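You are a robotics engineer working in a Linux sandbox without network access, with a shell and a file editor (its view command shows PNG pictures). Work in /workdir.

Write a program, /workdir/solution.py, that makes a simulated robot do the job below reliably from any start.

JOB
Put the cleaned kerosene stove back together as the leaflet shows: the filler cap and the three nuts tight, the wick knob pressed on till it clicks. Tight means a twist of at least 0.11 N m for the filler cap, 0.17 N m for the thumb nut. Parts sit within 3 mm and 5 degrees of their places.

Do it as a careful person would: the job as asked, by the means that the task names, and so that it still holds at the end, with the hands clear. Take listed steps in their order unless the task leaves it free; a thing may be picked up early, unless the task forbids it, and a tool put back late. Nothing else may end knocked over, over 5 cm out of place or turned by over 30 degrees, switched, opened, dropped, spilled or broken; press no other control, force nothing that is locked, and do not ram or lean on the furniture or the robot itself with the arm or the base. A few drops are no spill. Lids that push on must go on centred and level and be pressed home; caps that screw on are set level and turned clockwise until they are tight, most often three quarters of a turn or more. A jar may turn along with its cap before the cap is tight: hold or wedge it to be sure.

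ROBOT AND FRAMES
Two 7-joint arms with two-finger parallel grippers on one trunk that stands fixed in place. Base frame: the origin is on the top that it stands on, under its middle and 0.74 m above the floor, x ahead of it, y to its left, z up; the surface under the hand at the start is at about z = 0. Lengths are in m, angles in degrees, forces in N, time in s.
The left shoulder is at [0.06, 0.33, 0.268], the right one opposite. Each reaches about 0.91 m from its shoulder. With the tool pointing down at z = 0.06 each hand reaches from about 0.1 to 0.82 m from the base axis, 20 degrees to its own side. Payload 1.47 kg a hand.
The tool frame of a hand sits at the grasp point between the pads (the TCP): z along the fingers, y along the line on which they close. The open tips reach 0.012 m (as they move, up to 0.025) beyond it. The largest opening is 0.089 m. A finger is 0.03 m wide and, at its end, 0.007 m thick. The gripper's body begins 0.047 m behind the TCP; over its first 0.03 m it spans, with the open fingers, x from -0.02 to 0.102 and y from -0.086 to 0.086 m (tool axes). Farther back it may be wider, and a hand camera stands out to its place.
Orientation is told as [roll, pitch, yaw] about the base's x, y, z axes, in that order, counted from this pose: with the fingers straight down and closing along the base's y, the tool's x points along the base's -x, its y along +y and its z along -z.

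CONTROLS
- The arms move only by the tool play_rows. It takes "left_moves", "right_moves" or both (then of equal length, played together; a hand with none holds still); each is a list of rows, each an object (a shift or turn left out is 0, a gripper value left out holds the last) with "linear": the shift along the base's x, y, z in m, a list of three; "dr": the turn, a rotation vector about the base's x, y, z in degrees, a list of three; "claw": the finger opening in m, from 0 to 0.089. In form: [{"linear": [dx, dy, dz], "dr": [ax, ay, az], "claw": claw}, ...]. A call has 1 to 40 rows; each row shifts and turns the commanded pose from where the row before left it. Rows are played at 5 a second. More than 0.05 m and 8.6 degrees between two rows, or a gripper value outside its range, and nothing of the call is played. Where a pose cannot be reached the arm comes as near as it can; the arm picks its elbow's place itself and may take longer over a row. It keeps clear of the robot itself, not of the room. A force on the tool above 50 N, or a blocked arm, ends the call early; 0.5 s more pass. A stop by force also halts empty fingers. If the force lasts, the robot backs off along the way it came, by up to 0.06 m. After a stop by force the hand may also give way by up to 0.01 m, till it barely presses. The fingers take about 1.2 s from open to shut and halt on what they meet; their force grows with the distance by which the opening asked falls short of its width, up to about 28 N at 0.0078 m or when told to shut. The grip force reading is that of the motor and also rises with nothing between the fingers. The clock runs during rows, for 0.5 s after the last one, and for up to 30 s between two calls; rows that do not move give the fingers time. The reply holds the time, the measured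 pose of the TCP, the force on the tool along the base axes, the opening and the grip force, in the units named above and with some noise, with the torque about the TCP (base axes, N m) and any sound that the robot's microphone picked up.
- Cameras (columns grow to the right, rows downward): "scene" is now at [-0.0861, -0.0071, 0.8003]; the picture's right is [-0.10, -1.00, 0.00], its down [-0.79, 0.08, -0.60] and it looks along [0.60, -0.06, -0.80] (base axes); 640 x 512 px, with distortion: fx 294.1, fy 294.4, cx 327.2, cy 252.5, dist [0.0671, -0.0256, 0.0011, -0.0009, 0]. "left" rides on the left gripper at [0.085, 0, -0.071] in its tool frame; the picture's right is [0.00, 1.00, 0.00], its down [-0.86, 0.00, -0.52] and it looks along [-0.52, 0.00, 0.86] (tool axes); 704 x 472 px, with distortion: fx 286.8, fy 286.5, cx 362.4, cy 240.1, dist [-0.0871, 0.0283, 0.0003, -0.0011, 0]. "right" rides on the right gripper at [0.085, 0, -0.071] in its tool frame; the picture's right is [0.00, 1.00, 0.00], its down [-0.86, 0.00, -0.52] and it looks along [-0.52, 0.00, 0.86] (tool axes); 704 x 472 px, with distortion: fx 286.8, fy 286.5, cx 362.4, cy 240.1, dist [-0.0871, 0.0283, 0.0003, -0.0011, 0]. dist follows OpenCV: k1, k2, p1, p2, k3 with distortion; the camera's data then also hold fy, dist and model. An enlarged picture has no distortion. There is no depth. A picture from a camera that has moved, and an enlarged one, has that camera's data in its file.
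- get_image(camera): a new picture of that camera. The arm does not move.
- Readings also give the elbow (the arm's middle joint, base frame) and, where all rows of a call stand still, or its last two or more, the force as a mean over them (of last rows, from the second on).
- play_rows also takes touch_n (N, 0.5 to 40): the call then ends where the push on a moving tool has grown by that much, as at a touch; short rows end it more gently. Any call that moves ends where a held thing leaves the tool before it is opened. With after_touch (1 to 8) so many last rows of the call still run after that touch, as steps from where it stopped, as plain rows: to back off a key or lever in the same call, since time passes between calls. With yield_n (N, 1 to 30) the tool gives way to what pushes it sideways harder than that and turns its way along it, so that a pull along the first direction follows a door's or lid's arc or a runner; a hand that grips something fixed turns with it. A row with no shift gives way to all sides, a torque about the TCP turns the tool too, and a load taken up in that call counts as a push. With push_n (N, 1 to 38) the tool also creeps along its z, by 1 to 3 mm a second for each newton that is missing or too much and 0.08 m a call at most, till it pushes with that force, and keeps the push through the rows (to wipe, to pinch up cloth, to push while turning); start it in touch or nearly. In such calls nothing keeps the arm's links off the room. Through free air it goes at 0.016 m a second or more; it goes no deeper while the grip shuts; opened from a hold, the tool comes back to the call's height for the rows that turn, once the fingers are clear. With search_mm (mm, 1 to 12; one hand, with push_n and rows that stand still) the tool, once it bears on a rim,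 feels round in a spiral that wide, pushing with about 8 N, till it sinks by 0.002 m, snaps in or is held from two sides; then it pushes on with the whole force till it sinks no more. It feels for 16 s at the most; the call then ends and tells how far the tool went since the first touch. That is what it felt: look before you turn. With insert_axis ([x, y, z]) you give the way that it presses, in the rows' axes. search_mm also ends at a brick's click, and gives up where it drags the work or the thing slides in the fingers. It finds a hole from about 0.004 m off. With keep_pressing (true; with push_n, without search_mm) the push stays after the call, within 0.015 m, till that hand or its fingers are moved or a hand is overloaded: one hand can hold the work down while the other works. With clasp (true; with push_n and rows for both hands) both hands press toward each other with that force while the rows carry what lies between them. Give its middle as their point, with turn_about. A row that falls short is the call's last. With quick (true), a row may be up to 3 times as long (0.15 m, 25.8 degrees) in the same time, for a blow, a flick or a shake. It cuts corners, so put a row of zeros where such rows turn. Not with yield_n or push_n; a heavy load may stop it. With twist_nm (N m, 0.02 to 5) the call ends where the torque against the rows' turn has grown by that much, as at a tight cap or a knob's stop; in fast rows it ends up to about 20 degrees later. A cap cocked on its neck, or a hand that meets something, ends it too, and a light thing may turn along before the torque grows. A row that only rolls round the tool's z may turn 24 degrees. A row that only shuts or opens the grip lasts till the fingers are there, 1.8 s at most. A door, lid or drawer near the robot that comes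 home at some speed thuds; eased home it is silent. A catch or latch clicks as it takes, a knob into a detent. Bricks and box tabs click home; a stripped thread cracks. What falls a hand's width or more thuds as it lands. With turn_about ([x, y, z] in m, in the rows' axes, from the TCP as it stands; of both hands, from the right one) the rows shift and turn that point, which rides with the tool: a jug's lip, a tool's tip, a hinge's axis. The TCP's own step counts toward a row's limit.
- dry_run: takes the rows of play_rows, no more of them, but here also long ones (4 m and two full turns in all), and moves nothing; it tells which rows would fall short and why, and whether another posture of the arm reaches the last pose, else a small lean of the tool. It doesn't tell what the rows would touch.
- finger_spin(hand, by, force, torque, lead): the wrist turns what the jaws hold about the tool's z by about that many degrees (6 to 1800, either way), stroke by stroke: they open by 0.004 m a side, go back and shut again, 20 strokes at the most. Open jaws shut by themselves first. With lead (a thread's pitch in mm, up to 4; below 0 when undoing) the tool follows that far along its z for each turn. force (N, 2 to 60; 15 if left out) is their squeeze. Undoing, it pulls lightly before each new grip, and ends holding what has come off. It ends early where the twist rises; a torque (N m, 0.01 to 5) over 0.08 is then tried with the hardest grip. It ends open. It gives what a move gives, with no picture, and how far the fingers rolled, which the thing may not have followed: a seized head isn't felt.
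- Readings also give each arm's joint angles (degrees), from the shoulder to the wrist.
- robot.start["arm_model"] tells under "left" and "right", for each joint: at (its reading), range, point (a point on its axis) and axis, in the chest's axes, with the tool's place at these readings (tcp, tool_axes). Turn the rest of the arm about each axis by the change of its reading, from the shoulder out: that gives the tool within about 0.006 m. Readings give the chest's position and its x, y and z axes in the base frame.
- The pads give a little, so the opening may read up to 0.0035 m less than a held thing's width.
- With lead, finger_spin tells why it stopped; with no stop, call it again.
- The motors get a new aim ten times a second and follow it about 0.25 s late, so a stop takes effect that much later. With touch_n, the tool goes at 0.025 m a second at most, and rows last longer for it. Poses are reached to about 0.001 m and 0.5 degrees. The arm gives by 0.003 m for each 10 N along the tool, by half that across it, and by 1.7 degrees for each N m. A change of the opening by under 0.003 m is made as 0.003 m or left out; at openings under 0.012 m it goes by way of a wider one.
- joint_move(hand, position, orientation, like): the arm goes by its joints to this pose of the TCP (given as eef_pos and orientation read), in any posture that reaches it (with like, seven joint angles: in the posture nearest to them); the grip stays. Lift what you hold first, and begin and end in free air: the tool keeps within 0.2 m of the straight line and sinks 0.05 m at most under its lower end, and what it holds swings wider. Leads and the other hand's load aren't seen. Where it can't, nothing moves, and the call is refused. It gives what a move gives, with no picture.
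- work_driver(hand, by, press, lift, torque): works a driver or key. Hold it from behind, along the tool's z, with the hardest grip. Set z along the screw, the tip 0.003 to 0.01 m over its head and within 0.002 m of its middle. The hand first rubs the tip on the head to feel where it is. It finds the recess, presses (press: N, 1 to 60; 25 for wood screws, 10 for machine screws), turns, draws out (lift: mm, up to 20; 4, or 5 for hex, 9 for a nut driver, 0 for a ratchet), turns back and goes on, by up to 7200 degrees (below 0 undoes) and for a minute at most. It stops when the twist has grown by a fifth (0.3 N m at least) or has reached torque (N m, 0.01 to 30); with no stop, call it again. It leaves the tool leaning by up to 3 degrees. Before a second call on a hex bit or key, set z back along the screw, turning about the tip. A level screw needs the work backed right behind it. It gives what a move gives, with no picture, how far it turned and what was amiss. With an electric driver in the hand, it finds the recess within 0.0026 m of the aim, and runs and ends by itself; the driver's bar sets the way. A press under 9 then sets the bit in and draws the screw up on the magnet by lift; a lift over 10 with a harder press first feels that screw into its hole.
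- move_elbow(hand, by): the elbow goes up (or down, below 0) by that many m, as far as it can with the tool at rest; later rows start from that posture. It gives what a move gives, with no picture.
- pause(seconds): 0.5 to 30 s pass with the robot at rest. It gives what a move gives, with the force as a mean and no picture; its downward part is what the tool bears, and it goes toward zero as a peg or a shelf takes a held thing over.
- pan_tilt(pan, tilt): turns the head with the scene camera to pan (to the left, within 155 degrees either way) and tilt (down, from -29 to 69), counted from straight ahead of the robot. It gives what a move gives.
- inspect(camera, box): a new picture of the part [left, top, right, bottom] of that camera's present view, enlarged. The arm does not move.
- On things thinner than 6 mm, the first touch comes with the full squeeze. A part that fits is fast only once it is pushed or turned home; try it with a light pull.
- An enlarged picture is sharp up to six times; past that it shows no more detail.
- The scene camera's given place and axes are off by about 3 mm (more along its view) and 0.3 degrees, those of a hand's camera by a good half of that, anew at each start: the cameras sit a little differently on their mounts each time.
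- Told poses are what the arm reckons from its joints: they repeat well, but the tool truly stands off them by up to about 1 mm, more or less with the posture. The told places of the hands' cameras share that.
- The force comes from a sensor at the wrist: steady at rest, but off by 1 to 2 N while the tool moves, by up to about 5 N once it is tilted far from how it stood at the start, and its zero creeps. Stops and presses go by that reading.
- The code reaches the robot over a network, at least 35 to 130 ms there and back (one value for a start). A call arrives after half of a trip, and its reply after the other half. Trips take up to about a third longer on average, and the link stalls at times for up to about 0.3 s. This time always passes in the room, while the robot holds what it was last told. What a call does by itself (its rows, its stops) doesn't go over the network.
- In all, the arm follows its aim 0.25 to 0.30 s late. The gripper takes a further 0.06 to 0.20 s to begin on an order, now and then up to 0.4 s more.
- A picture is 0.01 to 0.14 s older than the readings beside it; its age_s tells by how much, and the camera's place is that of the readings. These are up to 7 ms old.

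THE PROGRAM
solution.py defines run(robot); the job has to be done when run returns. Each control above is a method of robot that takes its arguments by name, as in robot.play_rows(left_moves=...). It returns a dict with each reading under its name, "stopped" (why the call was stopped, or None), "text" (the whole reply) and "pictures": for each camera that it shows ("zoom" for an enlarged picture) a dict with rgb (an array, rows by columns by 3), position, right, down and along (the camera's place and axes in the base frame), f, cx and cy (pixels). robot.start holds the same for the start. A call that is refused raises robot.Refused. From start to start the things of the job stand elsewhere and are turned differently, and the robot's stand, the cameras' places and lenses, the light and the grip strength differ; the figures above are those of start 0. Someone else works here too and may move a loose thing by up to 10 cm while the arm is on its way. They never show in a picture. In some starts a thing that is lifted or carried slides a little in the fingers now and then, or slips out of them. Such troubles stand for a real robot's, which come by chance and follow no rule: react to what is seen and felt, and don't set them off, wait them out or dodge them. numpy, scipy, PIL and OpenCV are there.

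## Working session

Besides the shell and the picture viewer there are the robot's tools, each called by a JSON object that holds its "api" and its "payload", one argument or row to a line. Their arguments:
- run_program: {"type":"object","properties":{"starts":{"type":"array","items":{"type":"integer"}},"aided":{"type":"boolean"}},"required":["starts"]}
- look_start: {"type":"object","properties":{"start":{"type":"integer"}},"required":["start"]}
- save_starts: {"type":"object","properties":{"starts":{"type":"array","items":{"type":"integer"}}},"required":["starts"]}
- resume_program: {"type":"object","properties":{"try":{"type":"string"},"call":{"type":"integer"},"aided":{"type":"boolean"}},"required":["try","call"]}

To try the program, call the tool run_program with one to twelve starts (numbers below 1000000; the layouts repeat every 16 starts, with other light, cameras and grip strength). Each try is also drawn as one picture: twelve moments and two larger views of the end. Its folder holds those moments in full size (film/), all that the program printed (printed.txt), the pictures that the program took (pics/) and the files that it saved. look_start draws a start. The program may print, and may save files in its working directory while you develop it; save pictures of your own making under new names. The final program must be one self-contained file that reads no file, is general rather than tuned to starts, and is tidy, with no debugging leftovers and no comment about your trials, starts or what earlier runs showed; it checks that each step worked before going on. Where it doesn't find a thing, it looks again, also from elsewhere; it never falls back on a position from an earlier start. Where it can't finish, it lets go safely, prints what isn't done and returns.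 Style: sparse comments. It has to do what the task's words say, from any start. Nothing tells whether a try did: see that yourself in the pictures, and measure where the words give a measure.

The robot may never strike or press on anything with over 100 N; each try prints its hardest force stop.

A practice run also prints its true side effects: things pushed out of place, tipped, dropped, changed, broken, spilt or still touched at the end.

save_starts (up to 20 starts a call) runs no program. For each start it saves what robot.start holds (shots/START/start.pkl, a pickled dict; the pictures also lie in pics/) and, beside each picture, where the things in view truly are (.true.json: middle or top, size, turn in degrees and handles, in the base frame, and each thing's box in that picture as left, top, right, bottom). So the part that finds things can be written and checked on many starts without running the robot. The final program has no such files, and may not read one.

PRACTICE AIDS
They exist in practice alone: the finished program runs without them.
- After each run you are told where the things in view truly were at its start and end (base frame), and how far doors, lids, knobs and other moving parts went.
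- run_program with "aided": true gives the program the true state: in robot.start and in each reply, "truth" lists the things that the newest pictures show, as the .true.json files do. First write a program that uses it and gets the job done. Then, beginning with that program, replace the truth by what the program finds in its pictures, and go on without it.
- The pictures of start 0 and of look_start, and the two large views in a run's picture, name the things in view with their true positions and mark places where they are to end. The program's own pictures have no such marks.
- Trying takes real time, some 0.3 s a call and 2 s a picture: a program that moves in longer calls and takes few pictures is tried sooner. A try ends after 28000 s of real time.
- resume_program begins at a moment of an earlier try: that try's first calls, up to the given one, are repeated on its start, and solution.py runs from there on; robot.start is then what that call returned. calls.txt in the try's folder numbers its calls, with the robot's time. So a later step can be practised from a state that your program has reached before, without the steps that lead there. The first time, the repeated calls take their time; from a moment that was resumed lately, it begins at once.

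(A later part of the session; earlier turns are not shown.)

```bash
cd /workdir/dev; cat h_job.py y_run.py
```

```text
class Job(Finder):
    """Moves the parts."""

    def plan(self, part, start, goals):
        """The cheapest arm, spin of the part's frame and grasp that take the part from start to one of the goals, or None."""
        terrain, best = self.terrain(), (np.inf,)
        for (cost, grasp), arm in itertools.product(part.grasps(), self.arms):
            if cost >= best[0] or not goals:
                break
            picks = terrain.costs(arm, part, start, grasp, part.opening, self.lift(part, start))
            cost += picks.min() + 10 * max(-arm.side * start[1, 3], 0)
            if cost < best[0]:
                cost += self.placing(terrain, arm, part, goals, grasp)[0]
            if cost < best[0]:
                best = cost, arm, start @ spun(part.spins[picks.argmin()]), grasp
        return best[1:] or None

    def lift(self, part, T):
        """How far a part at T has to rise to be free."""
        return ABOVE - part.lowest(T) if self.on_stove(T) else 0.045

    def placing(self, terrain, arm, part, goals, grasp):
        """The cost and the pose of the part for the best goal and spin at which to set it down."""
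        best = np.inf, None
        for goal in goals:
            cost = terrain.costs(arm, part, goal, grasp, part.release, self.lift(part, goal))
            if part.twist and self.on_stove(goal):
                cost = cost + 12 / (strokes(cost) + 2)
            if cost.min() < best[0]:
                best = cost.min(), goal @ spun(part.spins[cost.argmin()])
        return best

    def destinations(self, part):
        """Its seats; else spots at which to stand it for a new grip; else ones at which to lay it, top toward the robot."""
        seats = [self.tank @ place for place in self.seats(part)]
        yield seats
        spots = self.free_spots(part)
        yield [spot for spot in spots if self.plan(part, spot, seats)]
        yield [spot @ spun(a) @ pose(turn(Y, 90), Z * part.shape.radius) for spot in spots for a in (140, 180, 220)]

    def pick(self, part):
        if part.doubtful:
            self.study(part)
        plan = next(filter(None, (self.plan(part, part.at, goals) for goals in self.destinations(part))), None)
        if plan is None:
            part.lose(part.at[:3, 3])
            self.bumps = []
            raise Retry("no hand can take it where it lies")
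        arm, part.at, grasp = plan
        self.stand_by(arm.other)
        top = TANK.height if self.on_stove(part.at) else carry(part.at, part.shape.points)[:, 2].max()
        rise = top + 0.03 - carry(part.at @ grasp, Z * finger_tip(part.opening))[2]
        self.travel(arm, raised(part.at @ grasp, rise), claw=part.opening)
        self.confirm(part, arm)
        self.reach(arm, part, part.at @ grasp, rise)
        arm.clasp(part)
        grasp, self.bumps = inv(part.at) @ arm.pose, []
        arm.part, arm.grasp = part, grasp @ shift(y=carry(inv(grasp), part.hold)[1])
        arm.free, part.at = arm.aim[2, 3] + self.lift(part, part.at), None
        arm.withdraw(0.035 if part.shape is POST else 0.012)

    def reach(self, arm, part, tool, rise):
        """Lowers the open fingers round a part."""
        arm.free, rise = arm.aim[2, 3], min(rise - 0.02, 2 * part.shape.size)
        arm.steer(raised(tool, rise))
        if arm.feel(-rise, 4, 0.004):
            arm.step(MM * Z)
            overlap = part.shape.height - part.hold[2] + part.depth
            if arm.pose[2, 3] - tool[2, 3] > (0.7 * overlap if self.bumps else 0.5 * part.depth + 3 * MM):
                self.bumps.append((fingertips(arm.opening), arm.pose))
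                raise Retry("the fingers met something beside it")

    def deliver(self, part, arm):
        terrain = self.terrain()
        options = (self.placing(terrain, arm, part, goals, arm.grasp)[1] for goals in self.destinations(part))
        goal = next((T for T in options if T is not None), None)
        if goal is None:
            raise GiveUp(f"there is no room to set the {part.name} down")
        self.travel(arm, raised(goal, self.lift(part, goal)) @ arm.grasp)
        if self.on_stove(goal):
            self.mount(part, arm, inv(self.tank) @ goal)
        else:
            self.set_down(part, arm, goal)

    def set_down(self, part, arm, goal):
        arm.free, rest = arm.aim[2, 3] + 0.02, arm.settle()
        arm.feel((goal @ arm.grasp)[2, 3] - arm.aim[2, 3] - 0.01, 3, 0.003)
        arm.unload(rest)
        part.at, part.doubtful = arm.pose @ inv(arm.grasp), True
        arm.jaws(part.opening)
        arm.withdraw()

    def mount(self, part, arm, place):
        """Puts the held part in its place, which is given in the tank's frame."""
        arm.free, arm.heard = arm.aim[2, 3], ""
        self.hover(part, arm, place, ABOVE)
        if part.entry + 0.04 < ABOVE:
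            if arm.feel(part.entry + 0.015 - ABOVE):
                raise Retry("it met something over its place")
            self.hover(part, arm, place, part.entry + 0.015)
        rest, tool = arm.settle(), self.tank @ place @ arm.grasp
        self.enter(part, arm, tool)
        short = self.lower(part, arm, tool, rest)
        print('   short', short * 1e3)
        if short > 0.012 and part.tries < 3:
            raise Retry("it jams on its way down")
        if part.shape is NUT:
            room = strokes(self.terrain().costs(arm, part, arm.aim @ inv(arm.grasp), arm.grasp, part.release, 0))[0]
            self.stroke(part, arm, arm.aim @ inv(arm.grasp), arm.grasp, min(10 * room, 90))
        arm.unload(rest)
        part.place, part.clicked = place, "snap" in arm.heard
        arm.jaws(part.release)
        arm.free = arm.aim[2, 3] + ABOVE - carry(arm.aim, Z * finger_tip(part.release))[2]
        arm.withdraw()

    def hover(self, part, arm, place, height):
        """Brings the held part over its place, by sight."""
        for _ in range(4):
            self.sight(arm, carry(self.tank @ place, Z * (part.entry - part.seat)))
            tool = raised(self.tank @ place, height - part.seat) @ arm.grasp
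            move, spin = difference(arm.pose, tool)
            arm.play(arm.path(tool, 0.01, 3))
            if np.linalg.norm(move[:2]) < 2.5 * MM and np.linalg.norm(spin) < 2:
                break

    def enter(self, part, arm, tool):
        """Dabs the held part on what guides it until it goes on."""
        entry = raised(tool, part.entry - part.seat)
        arm.steer(raised(entry, 3 * MM), inv(arm.grasp)[:3, 3])
        for seek in (lambda: arm.feel(-9 * MM, 4, 0.0015), lambda: arm.push(6, search_mm=4)):
            seek()
            arm.settle()
            print('   entered', (entry[2, 3] - arm.pose[2, 3]) * 1e3, (carry(arm.pose, inv(arm.grasp)[:3, 3]) - carry(tool, inv(arm.grasp)[:3, 3])) * 1e3)
            if arm.pose[2, 3] < entry[2, 3] - 2.5 * MM:
                return
        raise Retry("it would not go on")

    def lower(self, part, arm, tool, rest):
        """Slides the held part down toward its seat, easing off side loads; returns how far short it stayed."""
        stuck = 0
        while stuck < (1 if part.twist or part.shape is KNOB else 3):
            load, height = arm.settle() - rest, arm.pose[2, 3] - tool[2, 3]
            print('   load', load, 'height', height * 1e3)
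            if np.linalg.norm(load[:2]) > 1.2:
                arm.step(np.clip(load * [1, 1, 0] * 0.25, -1, 1) * MM)
            touched = arm.feel(-min(height + 3 * MM, 0.035), 3 + stuck, 0.004 if height > 0.03 else 0.002)
            if touched and arm.pose[2, 3] - tool[2, 3] < 1.5 * MM or height < -3 * MM:
                break
            stuck = stuck + 1 if height - (arm.pose[2, 3] - tool[2, 3]) < 1 * MM else 0
        return arm.pose[2, 3] - tool[2, 3]

    def stance(self, part, seat, grasps):
        """The best arm and one of the grasps for working on a part that is on the stove."""
        terrain, best = self.terrain(), (np.inf,)
        for (cost, grasp), arm in itertools.product(grasps, self.arms):
            if cost < best[0]:
                placing, T = self.placing(terrain, arm, part, [seat], grasp)
                cost += placing + 2 * (arm is not self.busy())
                if cost < best[0]:
                    best = cost, arm, inv(seat) @ T @ grasp
        if len(best) == 1:
            raise GiveUp(f"no hand can get at the {part.name}")
        self.stand_by(best[1].other)
        return best[1:]

    def busy(self):
        return min(self.arms, key=lambda arm: gap(arm.aim[:3, 3], self.tank[:3, 3]))

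    def press(self, part):
        """Pushes the knob home with shut fingers; where they lean, their lowest edge goes on its middle."""
        seat, tip = self.where(part), finger_tip(0)
        touches = [(abs(abs(lean) - 10 * (part.tries > 1)) / 15,
                    pose(turn(Y, lean) @ DOWN, Z * part.shape.height) @ shift(np.sign(lean) * 0.011, 0, -tip))
                   for lean in range(-30, 31, 10)]
        arm, touch = self.stance(part, seat, touches)
        self.travel(arm, raised(seat @ touch, ABOVE - part.seat - part.shape.height), claw=0)
        arm.free = arm.aim[2, 3]
        arm.steer(raised(seat @ touch, 0.016))
        rest, arm.heard = arm.settle(), ""
        arm.feel(-0.02, 3, 0.002)
        way = [arm.aim]
        while len(way) < 25 and not re.search("snap|click", arm.heard):
            load = arm.settle() - rest
            if load[2] > 38:
                break
            stopped = arm.step(np.r_[np.clip(load[:2] * 0.3, -1.5, 1.5), -2] * MM)
            if stopped:
                way = [arm.aim]
                break
            way.append(arm.aim)
        arm.play(way[::-1])
        part.clicked = bool(re.search("snap|click", arm.heard))
        arm.withdraw(0.005)

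    def stroke(self, part, arm, T, grasp, span):
        """Turns the part at T clockwise under a light push; returns whether a growing twist ended that."""
        poses = [raised(T, -(2 + a / 150) * MM) @ spun(-a) @ grasp for a in np.linspace(0, span, int(span / 7.5) + 2)]
        return arm.play(poses, twist_nm=0.14)

    def nip(self, part, arm, T, grasp, span, rest):
        """Turns the part at T on in small steps till it is well tight; returns the highest twist."""
        turned = twist = most = 0.0
        seen = []
        while turned < min(span, 50 if most > 0.05 else 15) and most < 1.25 * part.twist + 0.025:
            turned += 1.5 if twist > 0.04 else 3
            arm.play([raised(T, -MM) @ spun(-turned) @ grasp] * 3)
            twist = arm.twist(T[:3, 3]) - rest
            most = max(most, twist)
            seen.append(twist)
        print('   nip', np.round(seen, 2))
        return most

    def tighten(self, part):
        """Screws the part down stroke by stroke; returns whether it came tight under a fresh grip."""
        place = raised(part.place, 1.5 * MM)
        arm, grasp = self.stance(part, self.tank @ place, part.grasps())
        rise = ABOVE + 0.01 - carry(self.tank @ place @ grasp, Z * finger_tip(part.release))[2]
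        self.travel(arm, raised(self.tank @ place @ grasp, rise), claw=part.release)
        self.track(arm)
        self.reach(arm, part, self.tank @ place @ grasp, rise)
        span = np.clip(10 * strokes(self.terrain().costs(arm, part, self.tank @ place, grasp, part.release, 0))[0], 20, 270)
        resists, tight, total = False, False, 0
        for count in range(70):
            if count % 6 == 0:
                self.track(arm)
            T = self.tank @ place
            arm.steer(T @ grasp)
            rest = arm.twist(T[:3, 3])
            arm.clasp(part)
            if resists:
                twist = self.nip(part, arm, T, grasp, span, rest)
                resists, tight = twist > 0.06, twist > part.twist + 0.035
            else:
                resists = self.stroke(part, arm, T, grasp, span) or arm.twist(T[:3, 3]) - rest > 0.06
            arm.jaws(part.release)
            turned = (lean_and_yaw(T @ grasp)[1] - lean_and_yaw(arm.aim)[1] + 20) % 360 - 20
            total += turned
            if tight or total > 3000:
                break
            step = 16 if angle(arm.aim[:3, 2], -Z) < 1 else 8
            arm.play([T @ spun(-a) @ grasp for a in np.linspace(turned, 0, int(abs(turned) / step) + 2)])
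        print('   tightened', count, span, round(total), tight)
        TRUTH(arm, part)
        arm.withdraw(0.012)
        return tight

    def recall(self, part):
        """Looks whether a part that was lost over the stove has fallen into a place of its own."""
        for place in self.seats(part):
            if part.place is None and part.last is not None and gap(part.last, (self.tank @ place)[:3, 3]) < part.shape.radius + 0.04:
                views = self.close_ups(part, place, self.busy())
                if self.sits(part, place, views, 0.45, 8 * MM * (part.shape in (KNOB, CAP, NUT))):
                    part.place = place

    def bring(self, part):
        """Gets a part to its place from wherever it is, by way of the table if need be."""
        for _ in range(4):
            if part.at is None and not any(arm.part for arm in self.arms):
                self.recall(part)
                if part.place is None and not self.find(part):
                    raise GiveUp(f"the {part.name} is nowhere to be seen")
            if part.at is not None:
                self.pick(part)
            for arm in self.arms:
                if arm.part:
                    self.deliver(part, arm)
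            if part.place is not None:
                return
        raise Retry("it never got to the stove")

    def install(self, part):
        part.tries += 1
        if part.place is None:
            self.bring(part)
        if part.twist and not self.tighten(part):
            raise Retry("it does not come tight")
        if part.shape is KNOB and not part.clicked:
            self.press(part)
        if not self.examine(part, self.busy()):
            if part.twist or part.clicked:
                raise Retry("it does not sit as it should")
            part.lose(self.where(part)[:3, 3])
            raise Retry("it is not in its place")
        if part.shape is KNOB and not part.clicked:
            raise Retry("it has not clicked")
        part.done, self.stove = True, self.stove.joined(part.shape, part.place[:3, 3])

    def recover(self):
        """Brings the hands back into free air."""
        for arm in self.arms:
            if arm.free and not arm.part:
                arm.jaws(arm.opening + 8 * MM)
            arm.withdraw()

    def attempt(self, name, step, *arguments):
        for _ in range(7):
            try:
                self.recover()
                return step(*arguments)
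            except GiveUp:
                raise
            except Exception as trouble:
                print(f"{name}: {trouble}")
        raise GiveUp(f"{name}: failed seven times")

    def let_go(self):
        """Sets down whatever a hand still holds, and takes both hands aside."""
        for arm in self.arms:
            if arm.part:
                part = arm.part
                spots = itertools.chain([self.free_spots(part)], self.destinations(part))
                goals = (self.placing(self.terrain(), arm, part, goals, arm.grasp)[1] for goals in spots)
                goal = next((T for T in goals if T is not None and not self.on_stove(T)), None)
                if goal is None:
                    goal = arm.aim @ inv(arm.grasp)
                    goal = raised(goal, -part.lowest(goal))
                else:
                    self.travel(arm, raised(goal, self.lift(part, goal)) @ arm.grasp)
                self.set_down(part, arm, goal)
        if self.tank is not None:
            for arm in sorted(self.arms, key=lambda arm: arm is not self.busy()):
                self.stand_by(arm)


def run(robot):
    job = Job(robot)
    try:
        job.attempt("survey", job.survey)
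        for part in job.parts:
            job.attempt(part.name, job.install, part)
    except GiveUp as trouble:
        print(trouble)
    try:
        job.attempt("clearing the hands", job.let_go)
    except GiveUp as trouble:
        print(trouble)
    left = [part.name for part in job.parts if not part.done]
    print("Not done: " + ", ".join(left) if left else "The stove is assembled.")
```

```bash
cd /workdir; cat runs/022_start74/printed.txt | cut -c1-200 | tail -n +211 | grep -v '^  #' | head -70
```

```text
   study [0.387 0.207 0.023] 90 -> [0.374 0.201 0.019] 102.9 0.27
cap: it is no longer there
   cand filler cap 220 [0.358 0.199 0.008] -> [0.359 0.199 0.008] 177 0.71 0.62 0.85 -0.001
   study [0.359 0.199 0.008] 177 -> [0.359 0.2   0.008] 177.8 0.56
cap: no hand can take it where it lies
   cand filler cap 234 [0.359 0.2   0.008] -> [0.359 0.199 0.007] 177 0.69 0.56 0.85 -0.001
      off [ 0.8 -1.3 -0.2] [ 0.2  0.  -0.1]
   elbow 0.052 0.052 [ 53.7 -29.  -19.1 143.3 -10.   64.5 -72.7]
   study [0.359 0.199 0.007] 177 -> [0.359 0.2   0.008] 178.4 0.57
cap: no hand can take it where it lies
   elbow 0.047 0.046 [ 53.7 -27.9 -15.  113.9  -6.9  93.1 -73.9]
   elbow 0.034 0.034 [ 26.2 -16.8 -21.1 104.6  -6.   91.   95.7]
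   cand filler cap 251 [0.36  0.203 0.008] -> [0.359 0.199 0.008] 177 0.7 0.63 0.84 -0.001
   elbow 0.037 0.037 [ 32.2 -27.4 -12.1 113.8  -5.6  93.2  87.6]
   elbow 0.037 0.037 [ 47.  -18.9 -21.4 135.4  -7.7  62.7   6.7]
   elbow 0.082 0.055 [ 55.3 -28.9 -20.4 143.  -10.6  65.  -72.1]
   study [0.359 0.199 0.008] 177 -> [0.359 0.2   0.008] 178.3 0.55
cap: no hand can take it where it lies
   elbow 0.05 0.05 [ 55.3 -28.  -16.1 113.7  -7.3  93.5 -73.3]
   elbow 0.034 0.034 [ 26.7 -16.9 -21.3 104.7  -6.4  91.   96.2]
   cand filler cap 270 [0.36  0.199 0.008] -> [0.359 0.199 0.008] 177 0.69 0.59 0.85 -0.001
   elbow 0.039 0.039 [ 32.7 -27.7 -12.6 114.1  -5.7  92.9  87.6]
   elbow 0.041 0.04 [ 48.5 -19.5 -22.8 135.6  -8.5  62.7   7.3]
   elbow 0.086 0.059 [ 56.9 -29.3 -21.7 143.  -11.5  65.1 -71.1]
   study [0.359 0.199 0.008] 177 -> [0.359 0.199 0.008] 179.0 0.55
cap: no hand can take it where it lies
   elbow 0.053 0.053 [ 56.9 -28.2 -17.1 113.7  -8.   93.5 -72.5]
   elbow 0.034 0.034 [ 26.1 -16.8 -21.  104.6  -5.8  91.2  95.9]
   cand filler cap 289 [0.359 0.201 0.008] -> [0.359 0.199 0.007] 177 0.69 0.57 0.86 -0.002
   elbow 0.043 0.043 [ 35.1 -27.5 -14.2 113.6  -6.6  93.5  88.2]
   elbow 0.044 0.044 [ 50.8 -19.5 -24.8 135.4  -9.2  62.7   8.1]
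   elbow 0.089 0.074 [ 62.2 -30.7 -26.4 143.  -14.4  65.8 -68.6]
   study [0.359 0.199 0.007] 177 -> [0.359 0.199 0.009] 178.0 0.52
cap: no hand can take it where it lies
Traceback (most recent call last):
  File "solution.py", line 1690, in run
    job.attempt('cap', job.install, job.parts[1])
    ~~~~~~~~~~~^^^^^^^^^^^^^^^^^^^^^^^^^^^^^^^^^^
  File "solution.py", line 1532, in attempt
    raise GiveUp(f"{name}: failed seven times")
<run_path>.GiveUp: cap: failed seven times
```

```bash
cd /workdir/dev; cat f_scene.py g_find.py
```

```text
ABOVE = TANK.height + 0.022
SAFE, HIGH = 0.33, 0.40


def in_hand(part, views, held, others):
    """The pose of a held part, which may have slid or swung in the fingers."""
    shape, lever = part.shape, part.hold[2] * np.array([0.08, 0.02, 0, 0, 0, 0])
    sigma = np.r_[3 * MM, 1.5 * MM, 3 * MM, np.radians([1.0, 4.0, 2 * (shape is PLATE)]) + 1e-9] + lever
    slid = [raised(held, -by) for by in np.arange(0, part.depth + shape.height - part.hold[2], 5 * MM)]
    swung = [T @ pose(turn(Y, by), part.hold) @ pose(at=-part.hold) for T in slid[::2] for by in range(-48, 49, 6)]
    guesses = slid + [T for _, T in rank(views, shape, swung, 0.008, others)[:4]]
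    fits = [polish(views, shape, T, sigma if T is held else 2 * sigma, others) for T in [held, *guesses[1:]]]
    return max(fits, key=lambda T: support(views, shape, T, others)[0] + 0.04 * (T is fits[0]))


class Scene:
    """Knows where everything is, and moves the hands about between it."""

    def __init__(self, robot):
        self.arms = left, right = Arm(robot, "left"), Arm(robot, "right")
        left.other, right.other = right, left
        self.parts, self.stove, self.bumps = make_parts(), TANK, []
        self.tank = self.leaflet = None

    def where(self, part):
        return part.at if part.place is None else self.tank @ part.place

    def on_stove(self, T):
        return gap(T[:3, 3], self.tank[:3, 3]) < TANK.radius

    def things(self, but=None):
        """The stove as far as it is built, then the other parts whose places are known."""
        known = [(part.shape, self.where(part)) for part in self.parts if part is not but and not part.done]
        return [(shape, T) for shape, T in [(self.stove, self.tank), *known] if T is not None]

    def near(self, point, but=None):
        """What may hide something at the point."""
        return [(shape, T) for shape, T in self.things(but) if gap(T[:3, 3], point) < shape.radius + 0.2]

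    def terrain(self):
        return Terrain([*self.things(), (LEAFLET, self.leaflet), *self.bumps])

    def seats(self, part):
        """The vacant places of a part, in the tank's frame."""
        taken = [other.place[:3, 3] for other in self.parts if other.shape is part.shape and other.place is not None]
        return [shift(*xy * MM, part.seat) for xy in part.places if all(gap(xy * MM, at) > 0.01 for at in taken)]

    def travel(self, arm, goal, claw=None):
        """Up, across and down to goal, no higher than it takes to stay well clear."""
        terrain, openings = self.terrain(), np.linspace(arm.opening, arm.opening if claw is None else claw, 3)
        points = [shape.skin(10 * MM) for opening in set(np.round(openings / MM)) for shape in gripper(opening)]
        points = np.vstack(points + ([carry(inv(arm.grasp), arm.part.shape.skin(6 * MM))] if arm.part else []))
        lowest = max(arm.aim[2, 3], goal[2, 3])
        for height in np.arange(lowest, max(lowest, 0.45) + MM, 0.015):
            up, down = arm.ascent(arm.aim, height), arm.ascent(goal, height)[::-1]
            if terrain.headroom([up[-1], *arm.path(down[0], 0.015, 6, up[-1])], points, [16]).min() > 0.02:
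                break
        if up[1:]:
            arm.go(*up[1:])
        arm.go(down[0], claw=claw)
        if down[1:]:
            arm.go(*down[1:])

    def stand_by(self, arm):
        """Takes an idle hand aside, to where its camera sees the stove."""
        at = np.array([0.42, 0.48 * arm.side, SAFE])
        goal = pose(turn(Z, bearing(self.tank[:3, 3] - at)) @ turn(Y, -35) @ DOWN, at)
        if np.linalg.norm(arm.aim[:3, 3] - at) > 0.01:
            self.travel(arm, goal, claw=OPEN)

    def circle(self, arm, point, half, height, back):
        """Enlarged pictures of a point from three sides, the hand that far above it and back from it."""
        views, terrain = [], self.terrain()
        points = np.vstack([shape.skin(10 * MM) for shape in gripper(round(OPEN / MM))])
        for winding in (90, 180, 270)[::1 if arm.winding(arm.aim) < 180 else -1]:
            T = upright(arm.outward(point) + winding, point + height * Z) @ shift(x=back)
            for T in (arm.within_reach(raised(T, rise)) for rise in np.arange(0, 0.3, 0.02)):
                if terrain.headroom([T], points, [16]).min() > 0.03 and arm.clearance(arm.posture(T)) > 0.025:
                    break
            self.travel(arm, T, claw=OPEN)
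            views.append(arm.look(point, half))
        return views

    def find_tank(self, views, guess, distance, spin):
        """Looks for the tank within that distance and turn of a guess; returns whether it is there."""
        offsets = itertools.product(np.arange(-distance, distance + 0.01, 0.04), repeat=2)
        found = rank(views, self.stove, [shift(*xy) @ guess for xy in offsets], 0.025)[0][1]
        T = polish(views, self.stove, pose(guess[:3, :3], found[:3, 3] * [1, 1, 0]), freedom(10, 0, 0, 0))
        T = max((T @ spun(a) for a in range(-spin, spin, 3)), key=lambda T: support(views, self.stove, T)[1])
        T = polish(views, self.stove, T, SLIDING)
        share = support(views, self.stove, T)[0]
        print('   find_tank', T[:3, 3], bearing(T[:3, 0]), share)
        if share > (0.4 if self.tank is None else support(views, self.stove, self.tank)[0] + 0.05):
            self.tank = T
        return self.tank is T

    def calibrate(self, arm):
        """Measures the tank, and how the arm's camera sits."""
        views = self.circle(arm, self.tank[:3, 3] + 0.09 * Z, 0.13, 0.16, 0)
        if support(views, TANK, polish(views, TANK, self.tank, SLIDING))[0] < 0.3:
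            self.find_tank(views[-1:], self.tank, 0.12, 60)
            views = self.circle(arm, self.tank[:3, 3] + 0.09 * Z, 0.13, 0.16, 0)
        T = polish(views, TANK, self.tank, SLIDING, coarsest=40, sway=freedom(4, 4, 0.4, 0.4))
        self.tank = max((T @ spun(a) for a in (0, 120, 240)), key=lambda T: support(views, TANK, T)[1])
        print('calib', arm.name, arm.mount * 1e3, support(views, TANK, self.tank)[0], self.tank[:3, 3], bearing(self.tank[:3, 0]))

    def fit(self, part, views, middle):
        """The pose of a part whose middle is about known, and its support."""
        shape, others = part.shape, self.near(middle, part)
        rots = [turn(Z, a) for a in range(0, 120, 6)] if shape is PLATE else sphere(15, 90 if shape in REVERSIBLE else 180)
        T, share = search(views, shape, [shape.posed(middle, rot) for rot in rots], 0.008 + 0.2 * shape.size,
                          freedom(10, 10, 15, 10 * (shape is PLATE)), others, 8)
        return part.tidied(T), share

    def study(self, part):
        """Makes sure of a part's pose from three sides."""
        middle = part.shape.middle(part.at)
        arm = self.arms[int(middle[1] < 0)]
        self.stand_by(arm.other)
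        T, share = self.fit(part, self.circle(arm, middle, 1.3 * part.shape.size + 0.01, 0.08 + part.shape.size, 0.05), middle)
        print('   study', middle, round(tilt(part.at)), '->', part.shape.middle(T), round(tilt(T), 1), round(share, 2))
        if share < 0.35:
            part.ghosts.append(middle)
            part.lose(middle)
            raise Retry("it is no longer there")
        part.at, part.doubtful = T, False

    def confirm(self, part, arm):
        """Checks from close by that the part still lies where it was seen, and refines its pose."""
        middle = part.shape.middle(part.at)
        views, others = [arm.look(middle, 1.4 * part.shape.size + 0.005)], self.near(middle, part)
        spin = 5 * (part.shape is PLATE)
        T = polish(views, part.shape, part.at, freedom(3, 1, 0, spin) if tilt(part.at) < 0.01 else freedom(2, 2, 1, spin), others)
        if support(views, part.shape, T, others)[0] < 0.3:
            part.lose(middle)
            raise Retry("it is no longer there")
        part.at = T

    def track(self, arm):
        """Measures the stove again, as it slides easily."""
        views, others = [arm.look(self.tank[:3, 3] + 0.1 * Z, 0.14)], self.near(self.tank[:3, 3])[1:]
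        if arm.part:
            others.append((arm.part.shape, arm.pose @ inv(arm.grasp)))
        T = polish(views, self.stove, self.tank, freedom(5, 0, 0, 2), others, coarsest=40)
        if support(views, self.stove, T, others)[0] < 0.22 and self.find_tank([arm.look(), arm.other.look()], self.tank, 0.12, 60):
            raise Retry("the tank has moved")
        self.tank = T
        return views[0]

    def sight(self, arm, target):
        """Measures the stove, and the part in the hand over its target, from two sides."""
        part, shape, wide = arm.part, arm.part.shape, self.track(arm)
        held = arm.pose @ inv(arm.grasp)
        points = np.vstack([carry(held, shape.points), target])
        centre = (points.min(0) + points.max(0)) / 2
        half = np.linalg.norm(points - centre, axis=1).max()
        own, side = arm.look(shape.middle(held), 1.2 * shape.size + 0.015), arm.other.look(centre, half + 0.04)
        stove = self.near(target)
        others = [*stove[1:], (shape, held)]
        self.tank = polish([wide, own], self.stove, self.tank, freedom(2, 0, 0, 1), others, coarsest=100)
        side.mount = side.mount.copy()
        polish([side], self.stove, self.tank, FIXED, others, coarsest=100, sway=freedom(3, 0, 0, 0))
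        T = in_hand(part, [own, side], held, stove)
        arm.grasp = inv(T) @ arm.pose
        if angle(T[:3, 2], held[:3, 2]) > 12:
            raise Retry("it has turned in the fingers")

    def sits(self, part, place, views, least, above=0.0):
        """Whether the views show the part in that place on the stove, or up to so far above it."""
        seat = self.tank @ place
        others = self.near(seat[:3, 3], part)
        T = polish(views, part.shape, raised(seat, above / 2), freedom(3, 6, 5, 0), others)
        off, share = part.shape.middle(T) - part.shape.middle(seat), support(views, part.shape, T, others)[0]
        print('   sits', off * 1e3, round(tilt(T), 1), round(share, 2), round(colour_share(views, part.shape, T, part.tint, others), 2))
        return share > least and np.hypot(*off[:2]) < 3.5 * MM and -4 * MM < off[2] < above + 3.5 * MM and tilt(T) < 5

    def close_ups(self, part, place, arm):
        """Pictures of a place on the stove from all round."""
        middle, half = part.shape.middle(self.tank @ place), 1.2 * part.shape.size + 0.02
        self.stand_by(arm.other)
        views = self.circle(arm, middle, half, ABOVE + 0.04 - middle[2], 0.02)
        self.track(arm)
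        return views

    def examine(self, part, arm):
        """Checks that the part sits in its place, from more sides if in doubt."""
        middle = part.shape.middle(self.where(part))
        views = [a.look(middle, 1.2 * part.shape.size + 0.02) for a in (arm, arm.other)]
        return self.sits(part, part.place, views, 0.4) or self.sits(part, part.place, self.close_ups(part, part.place, arm), 0.33)


CELL = 4 * MM
GRID = np.stack(np.meshgrid(np.arange(0.1, 0.8, CELL), np.arange(-0.7, 0.7, CELL), [0], indexing="ij"), -1)[:, :, 0]
LYING = [turn(Z, a) @ turn(Y, 90) for a in range(0, 180, 20)]
WORK = np.array([0.53, 0.0, 0.0])
LIKELY, SURE = 0.38, 0.56


def from_above(view, image):
    """An image of the view as a map of the table top."""
    uv = view.project(GRID)
    return lookup(image, uv) * view.inside(uv)


def table_colour(view):
    uv = view.project(GRID[50:135])
    colours = lookup(view.log, uv)[view.inside(uv)]
    r, g, b = colours.T
    wood = (r - g > 0.02) & (r - g < 0.25) & (g - b > 0.08)
    colours = colours[wood] if wood.mean() > 0.05 else colours
    return np.median(colours[colours.mean(1) >= np.percentile(colours.mean(1), 40)], 0)


def leaflet_foot(views):
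    """The pose of the middle of the leaflet's lower edge."""
    paper = sum(from_above(view, view.tint("paper")) for view in views)
    window, fits = GRID[:121, :121] - GRID[60, 60], []
    for yaw in range(-45, 46):
        x, y, _ = np.moveaxis(window @ turn(Z, yaw), -1, 0)
        kernel = (np.abs(x) < 0.02) * (np.abs(y) < 0.232) * np.where((x < 0) & (np.abs(y) < 0.212), 1.0, -1.0)
        score = cv2.filter2D(paper, -1, kernel)
        fits.append((score.max(), pose(turn(Z, yaw), GRID[np.unravel_index(score.argmax(), score.shape)])))
    return max(fits, key=lambda fit: fit[0])[1]


class Finder(Scene):
    """Looks for the things on the table."""

    def __init__(self, robot):
        super().__init__(robot)
        self.bare, self.top = np.zeros(GRID.shape[:2], bool), None

    def overview(self, arm):
        view = arm.look()
        view.table = arm.table = table_colour(view)
        return view

    def survey(self):
        for arm in self.arms:
            arm.go(arm.ascent(arm.aim, SAFE)[-1])
        for dx in (0, -0.06, 0.05):
            for arm in self.arms:
                arm.go(upright(180 + 90 * arm.side, WORK + [dx, 0.2 * arm.side, HIGH]), claw=OPEN)
            views = [self.overview(arm) for arm in self.arms]
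            self.leaflet = leaflet_foot(views)
            if self.find_tank(views, shift(*WORK), 0.2, 180):
                break
        else:
            raise GiveUp("the tank is nowhere to be seen")
        for arm in self.arms:
            arm.ledge = carry(self.leaflet, LEDGE)
        self.stand_by(self.arms[1])
        scans = []
        for arm in self.arms:
            self.calibrate(arm)
            scans.append(self.scan(arm, WORK + 0.315 * arm.side * Y))
        for shape in sorted({part.shape for part in self.parts}, key=lambda shape: -shape.size):
            self.identify([part for part in self.parts if part.shape is shape], scans)
        for part in self.parts:
            self.find(part)

    def scan(self, arm, centre, height=HIGH):
        """Two views down on the table round a point, from opposite sides."""
        views = []
        for way in (-arm.side, arm.side):
            self.travel(arm, arm.within_reach(upright(180 + 90 * way, centre + [0, 0.13 * way, height])), claw=OPEN)
            views.append(self.overview(arm))
            rough = cv2.dilate(views[-1].edge_maps().max(0), np.ones((3, 3)))
            self.bare |= from_above(views[-1], views[-1].tint("wood") * (rough < 0.62)) > 0.5
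        labels, _ = ndimage.label(ndimage.binary_opening(self.bare))
        self.top = cv2.convexHull(GRID[labels == np.bincount(labels[labels > 0]).argmax()][:, :2].astype(np.float32))
        return arm, views, centre

    def taken(self, part, T):
        """Whether a thing that is known already accounts for a part seen at T."""
        known = [(other.shape, self.where(other)) for other in self.parts if other is not part]
        return any(np.linalg.norm(shape.middle(P) - part.shape.middle(T)) < 0.7 * min(shape.size, part.shape.size)
                   and (shape is part.shape or not self.on_stove(P)) for shape, P in known if P is not None)

    def possible(self, part, point):
        """Whether a part can be at a point: on the table, or on the stove if it was lost over it."""
        if self.on_stove(pose(at=point)):
            return part.last is not None and gap(part.last, self.tank[:3, 3]) < 0.2
        x, y, _ = carry(inv(self.leaflet), point)
        return (x > 0 or abs(y) > 0.21) and cv2.pointPolygonTest(self.top, tuple(point[:2]), True) > -0.02

    def seeds(self, part, scans, rots):
        """Rough poses at which the part may lie, the likeliest first, with the scans that show them."""
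        def mask(view):
            return cv2.dilate(view.tint(part.tint) * (1 - view.silhouette(known)), np.ones((5, 5)))

        known = [(LEAFLET, self.leaflet), *((shape, T) for shape, T in self.things(part) if not self.on_stove(T))]
        terrain, ranked, seeds = self.terrain(), [], []
        for scan in scans:
            _, views, centre = scan
            cells = [centre + [x, y, 0] for x in np.arange(-0.23, 0.22, 0.04) for y in np.arange(-0.3, 0.33, 0.04)]
            cells = [cell + Z * terrain.height(cell) * self.on_stove(pose(at=cell)) for cell in cells if self.possible(part, cell)]
            guesses = [part.shape.posed(cell + Z * (part.stature(rot) / 2 + 5 * MM), rot) for cell in cells for rot in rots]
            if guesses:
                ranked += [(*item, scan) for item in rank(views, part.shape, guesses, 0.024, [(self.stove, self.tank)], mask)]
        for _, T, scan in sorted(ranked, key=lambda item: -item[0])[:200]:
            middle = part.shape.middle(T)
            apart = all(gap(middle, part.shape.middle(other)) > max(part.shape.radius, 0.02) for other, _ in seeds)
            if apart and self.possible(part, middle) and not self.taken(part, T):
                seeds.append((T, scan))
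        return seeds

    def identify(self, parts, scans):
        """Gives parts of one kind the best of the poses that an enlarged picture bears out."""
        part, fits = parts[0], []
        for rots in ([np.eye(3)], LYING)[:1 if part.shape is PLATE else 2]:
            for seed, (arm, views, _) in self.seeds(part, scans, rots)[:len(parts) + 4]:
                middle, low = part.shape.middle(seed), min(part.shape.radius, part.shape.height / 2)
                middle = views[1].at_height(views[1].project(middle), max(middle[2], low))
                views, others = [arm.look(middle, 1.5 * part.shape.size + 0.015), views[0]], self.near(middle, part)
                T, share = self.fit(part, views, middle)
                firm = firmness(views[0], part.shape, T, others)
                tinted = colour_share(views, part.shape, T, part.tint, others)
                print('   cand', part.name, views[0].n, middle, '->', part.shape.middle(T), round(tilt(T)), round(share, 2), round(firm, 2), round(tinted, 2), round(part.lowest(T), 3))
                share = (2 * share + firm) / 3
                share -= max(0.45 - tinted, 0) + 0.2 * any(gap(part.shape.middle(T), ghost) < 0.02 for ghost in part.ghosts)
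                if share > LIKELY and self.possible(part, part.shape.middle(T)) and -0.015 < part.lowest(T) < 0.03 + 0.18 * self.on_stove(T):
                    fits.append((share, T))
                if self.assign(parts, fits) > SURE:
                    return

    def assign(self, parts, fits):
        """Hands out the best fits; returns the support of the poorest that was needed."""
        for part in parts:
            part.at, part.doubtful = None, True
        waiting = list(parts)
        for share, T in sorted(fits, key=lambda fit: -fit[0]):
            if not self.taken(waiting[0], T):
                part = waiting.pop(0)
                part.at, part.doubtful = T, share < SURE or tilt(T) > 0.01
                if not waiting:
                    return share
        return 0

    def find(self, part):
        """Looks for a part whose place is not known, first near where it was last seen."""
        last = WORK if part.last is None else part.last * [1, 1, 0]
        sides = sorted((WORK + 0.315 * side * Y for side in (1, -1)), key=lambda centre: gap(centre, last))
        near = np.clip(last, [0.45, -0.35, 0], [0.58, 0.35, 0])
        for centre, height in ((near, HIGH), (sides[0] - 0.06 * X, 0.35), (WORK, 0.37), (sides[1], 0.35), (sides[0] + 0.04 * X, 0.3)):
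            if part.at is None:
                arm = self.arms[int(centre[1] < 0)]
                self.stand_by(arm.other)
                self.identify([part], [self.scan(arm, centre, height)])
        return part.at is not None

    def free_spots(self, part):
        """Upright poses on bare table, clear of everything, the roomiest first."""
        terrain = self.terrain()
        clear = self.bare & (terrain.maps[16][terrain.cells(GRID)] < MM) & (GRID[..., 0] > 0.3) & (np.abs(GRID[..., 1]) < 0.6)
        room = np.minimum(ndimage.distance_transform_edt(ndimage.binary_closing(clear)) * CELL, part.shape.size + 0.04)
        score, spots = np.where(room > part.shape.radius + 5 * MM, room - 0.03 * np.linalg.norm(GRID - WORK, axis=2), -1), []
        while len(spots) < 8 and score.max() > -1:
            spots.append(pose(at=GRID[np.unravel_index(score.argmax(), score.shape)]))
            score[np.linalg.norm(GRID - spots[-1][:3, 3], axis=2) < 0.08] = -1
        return spots
```

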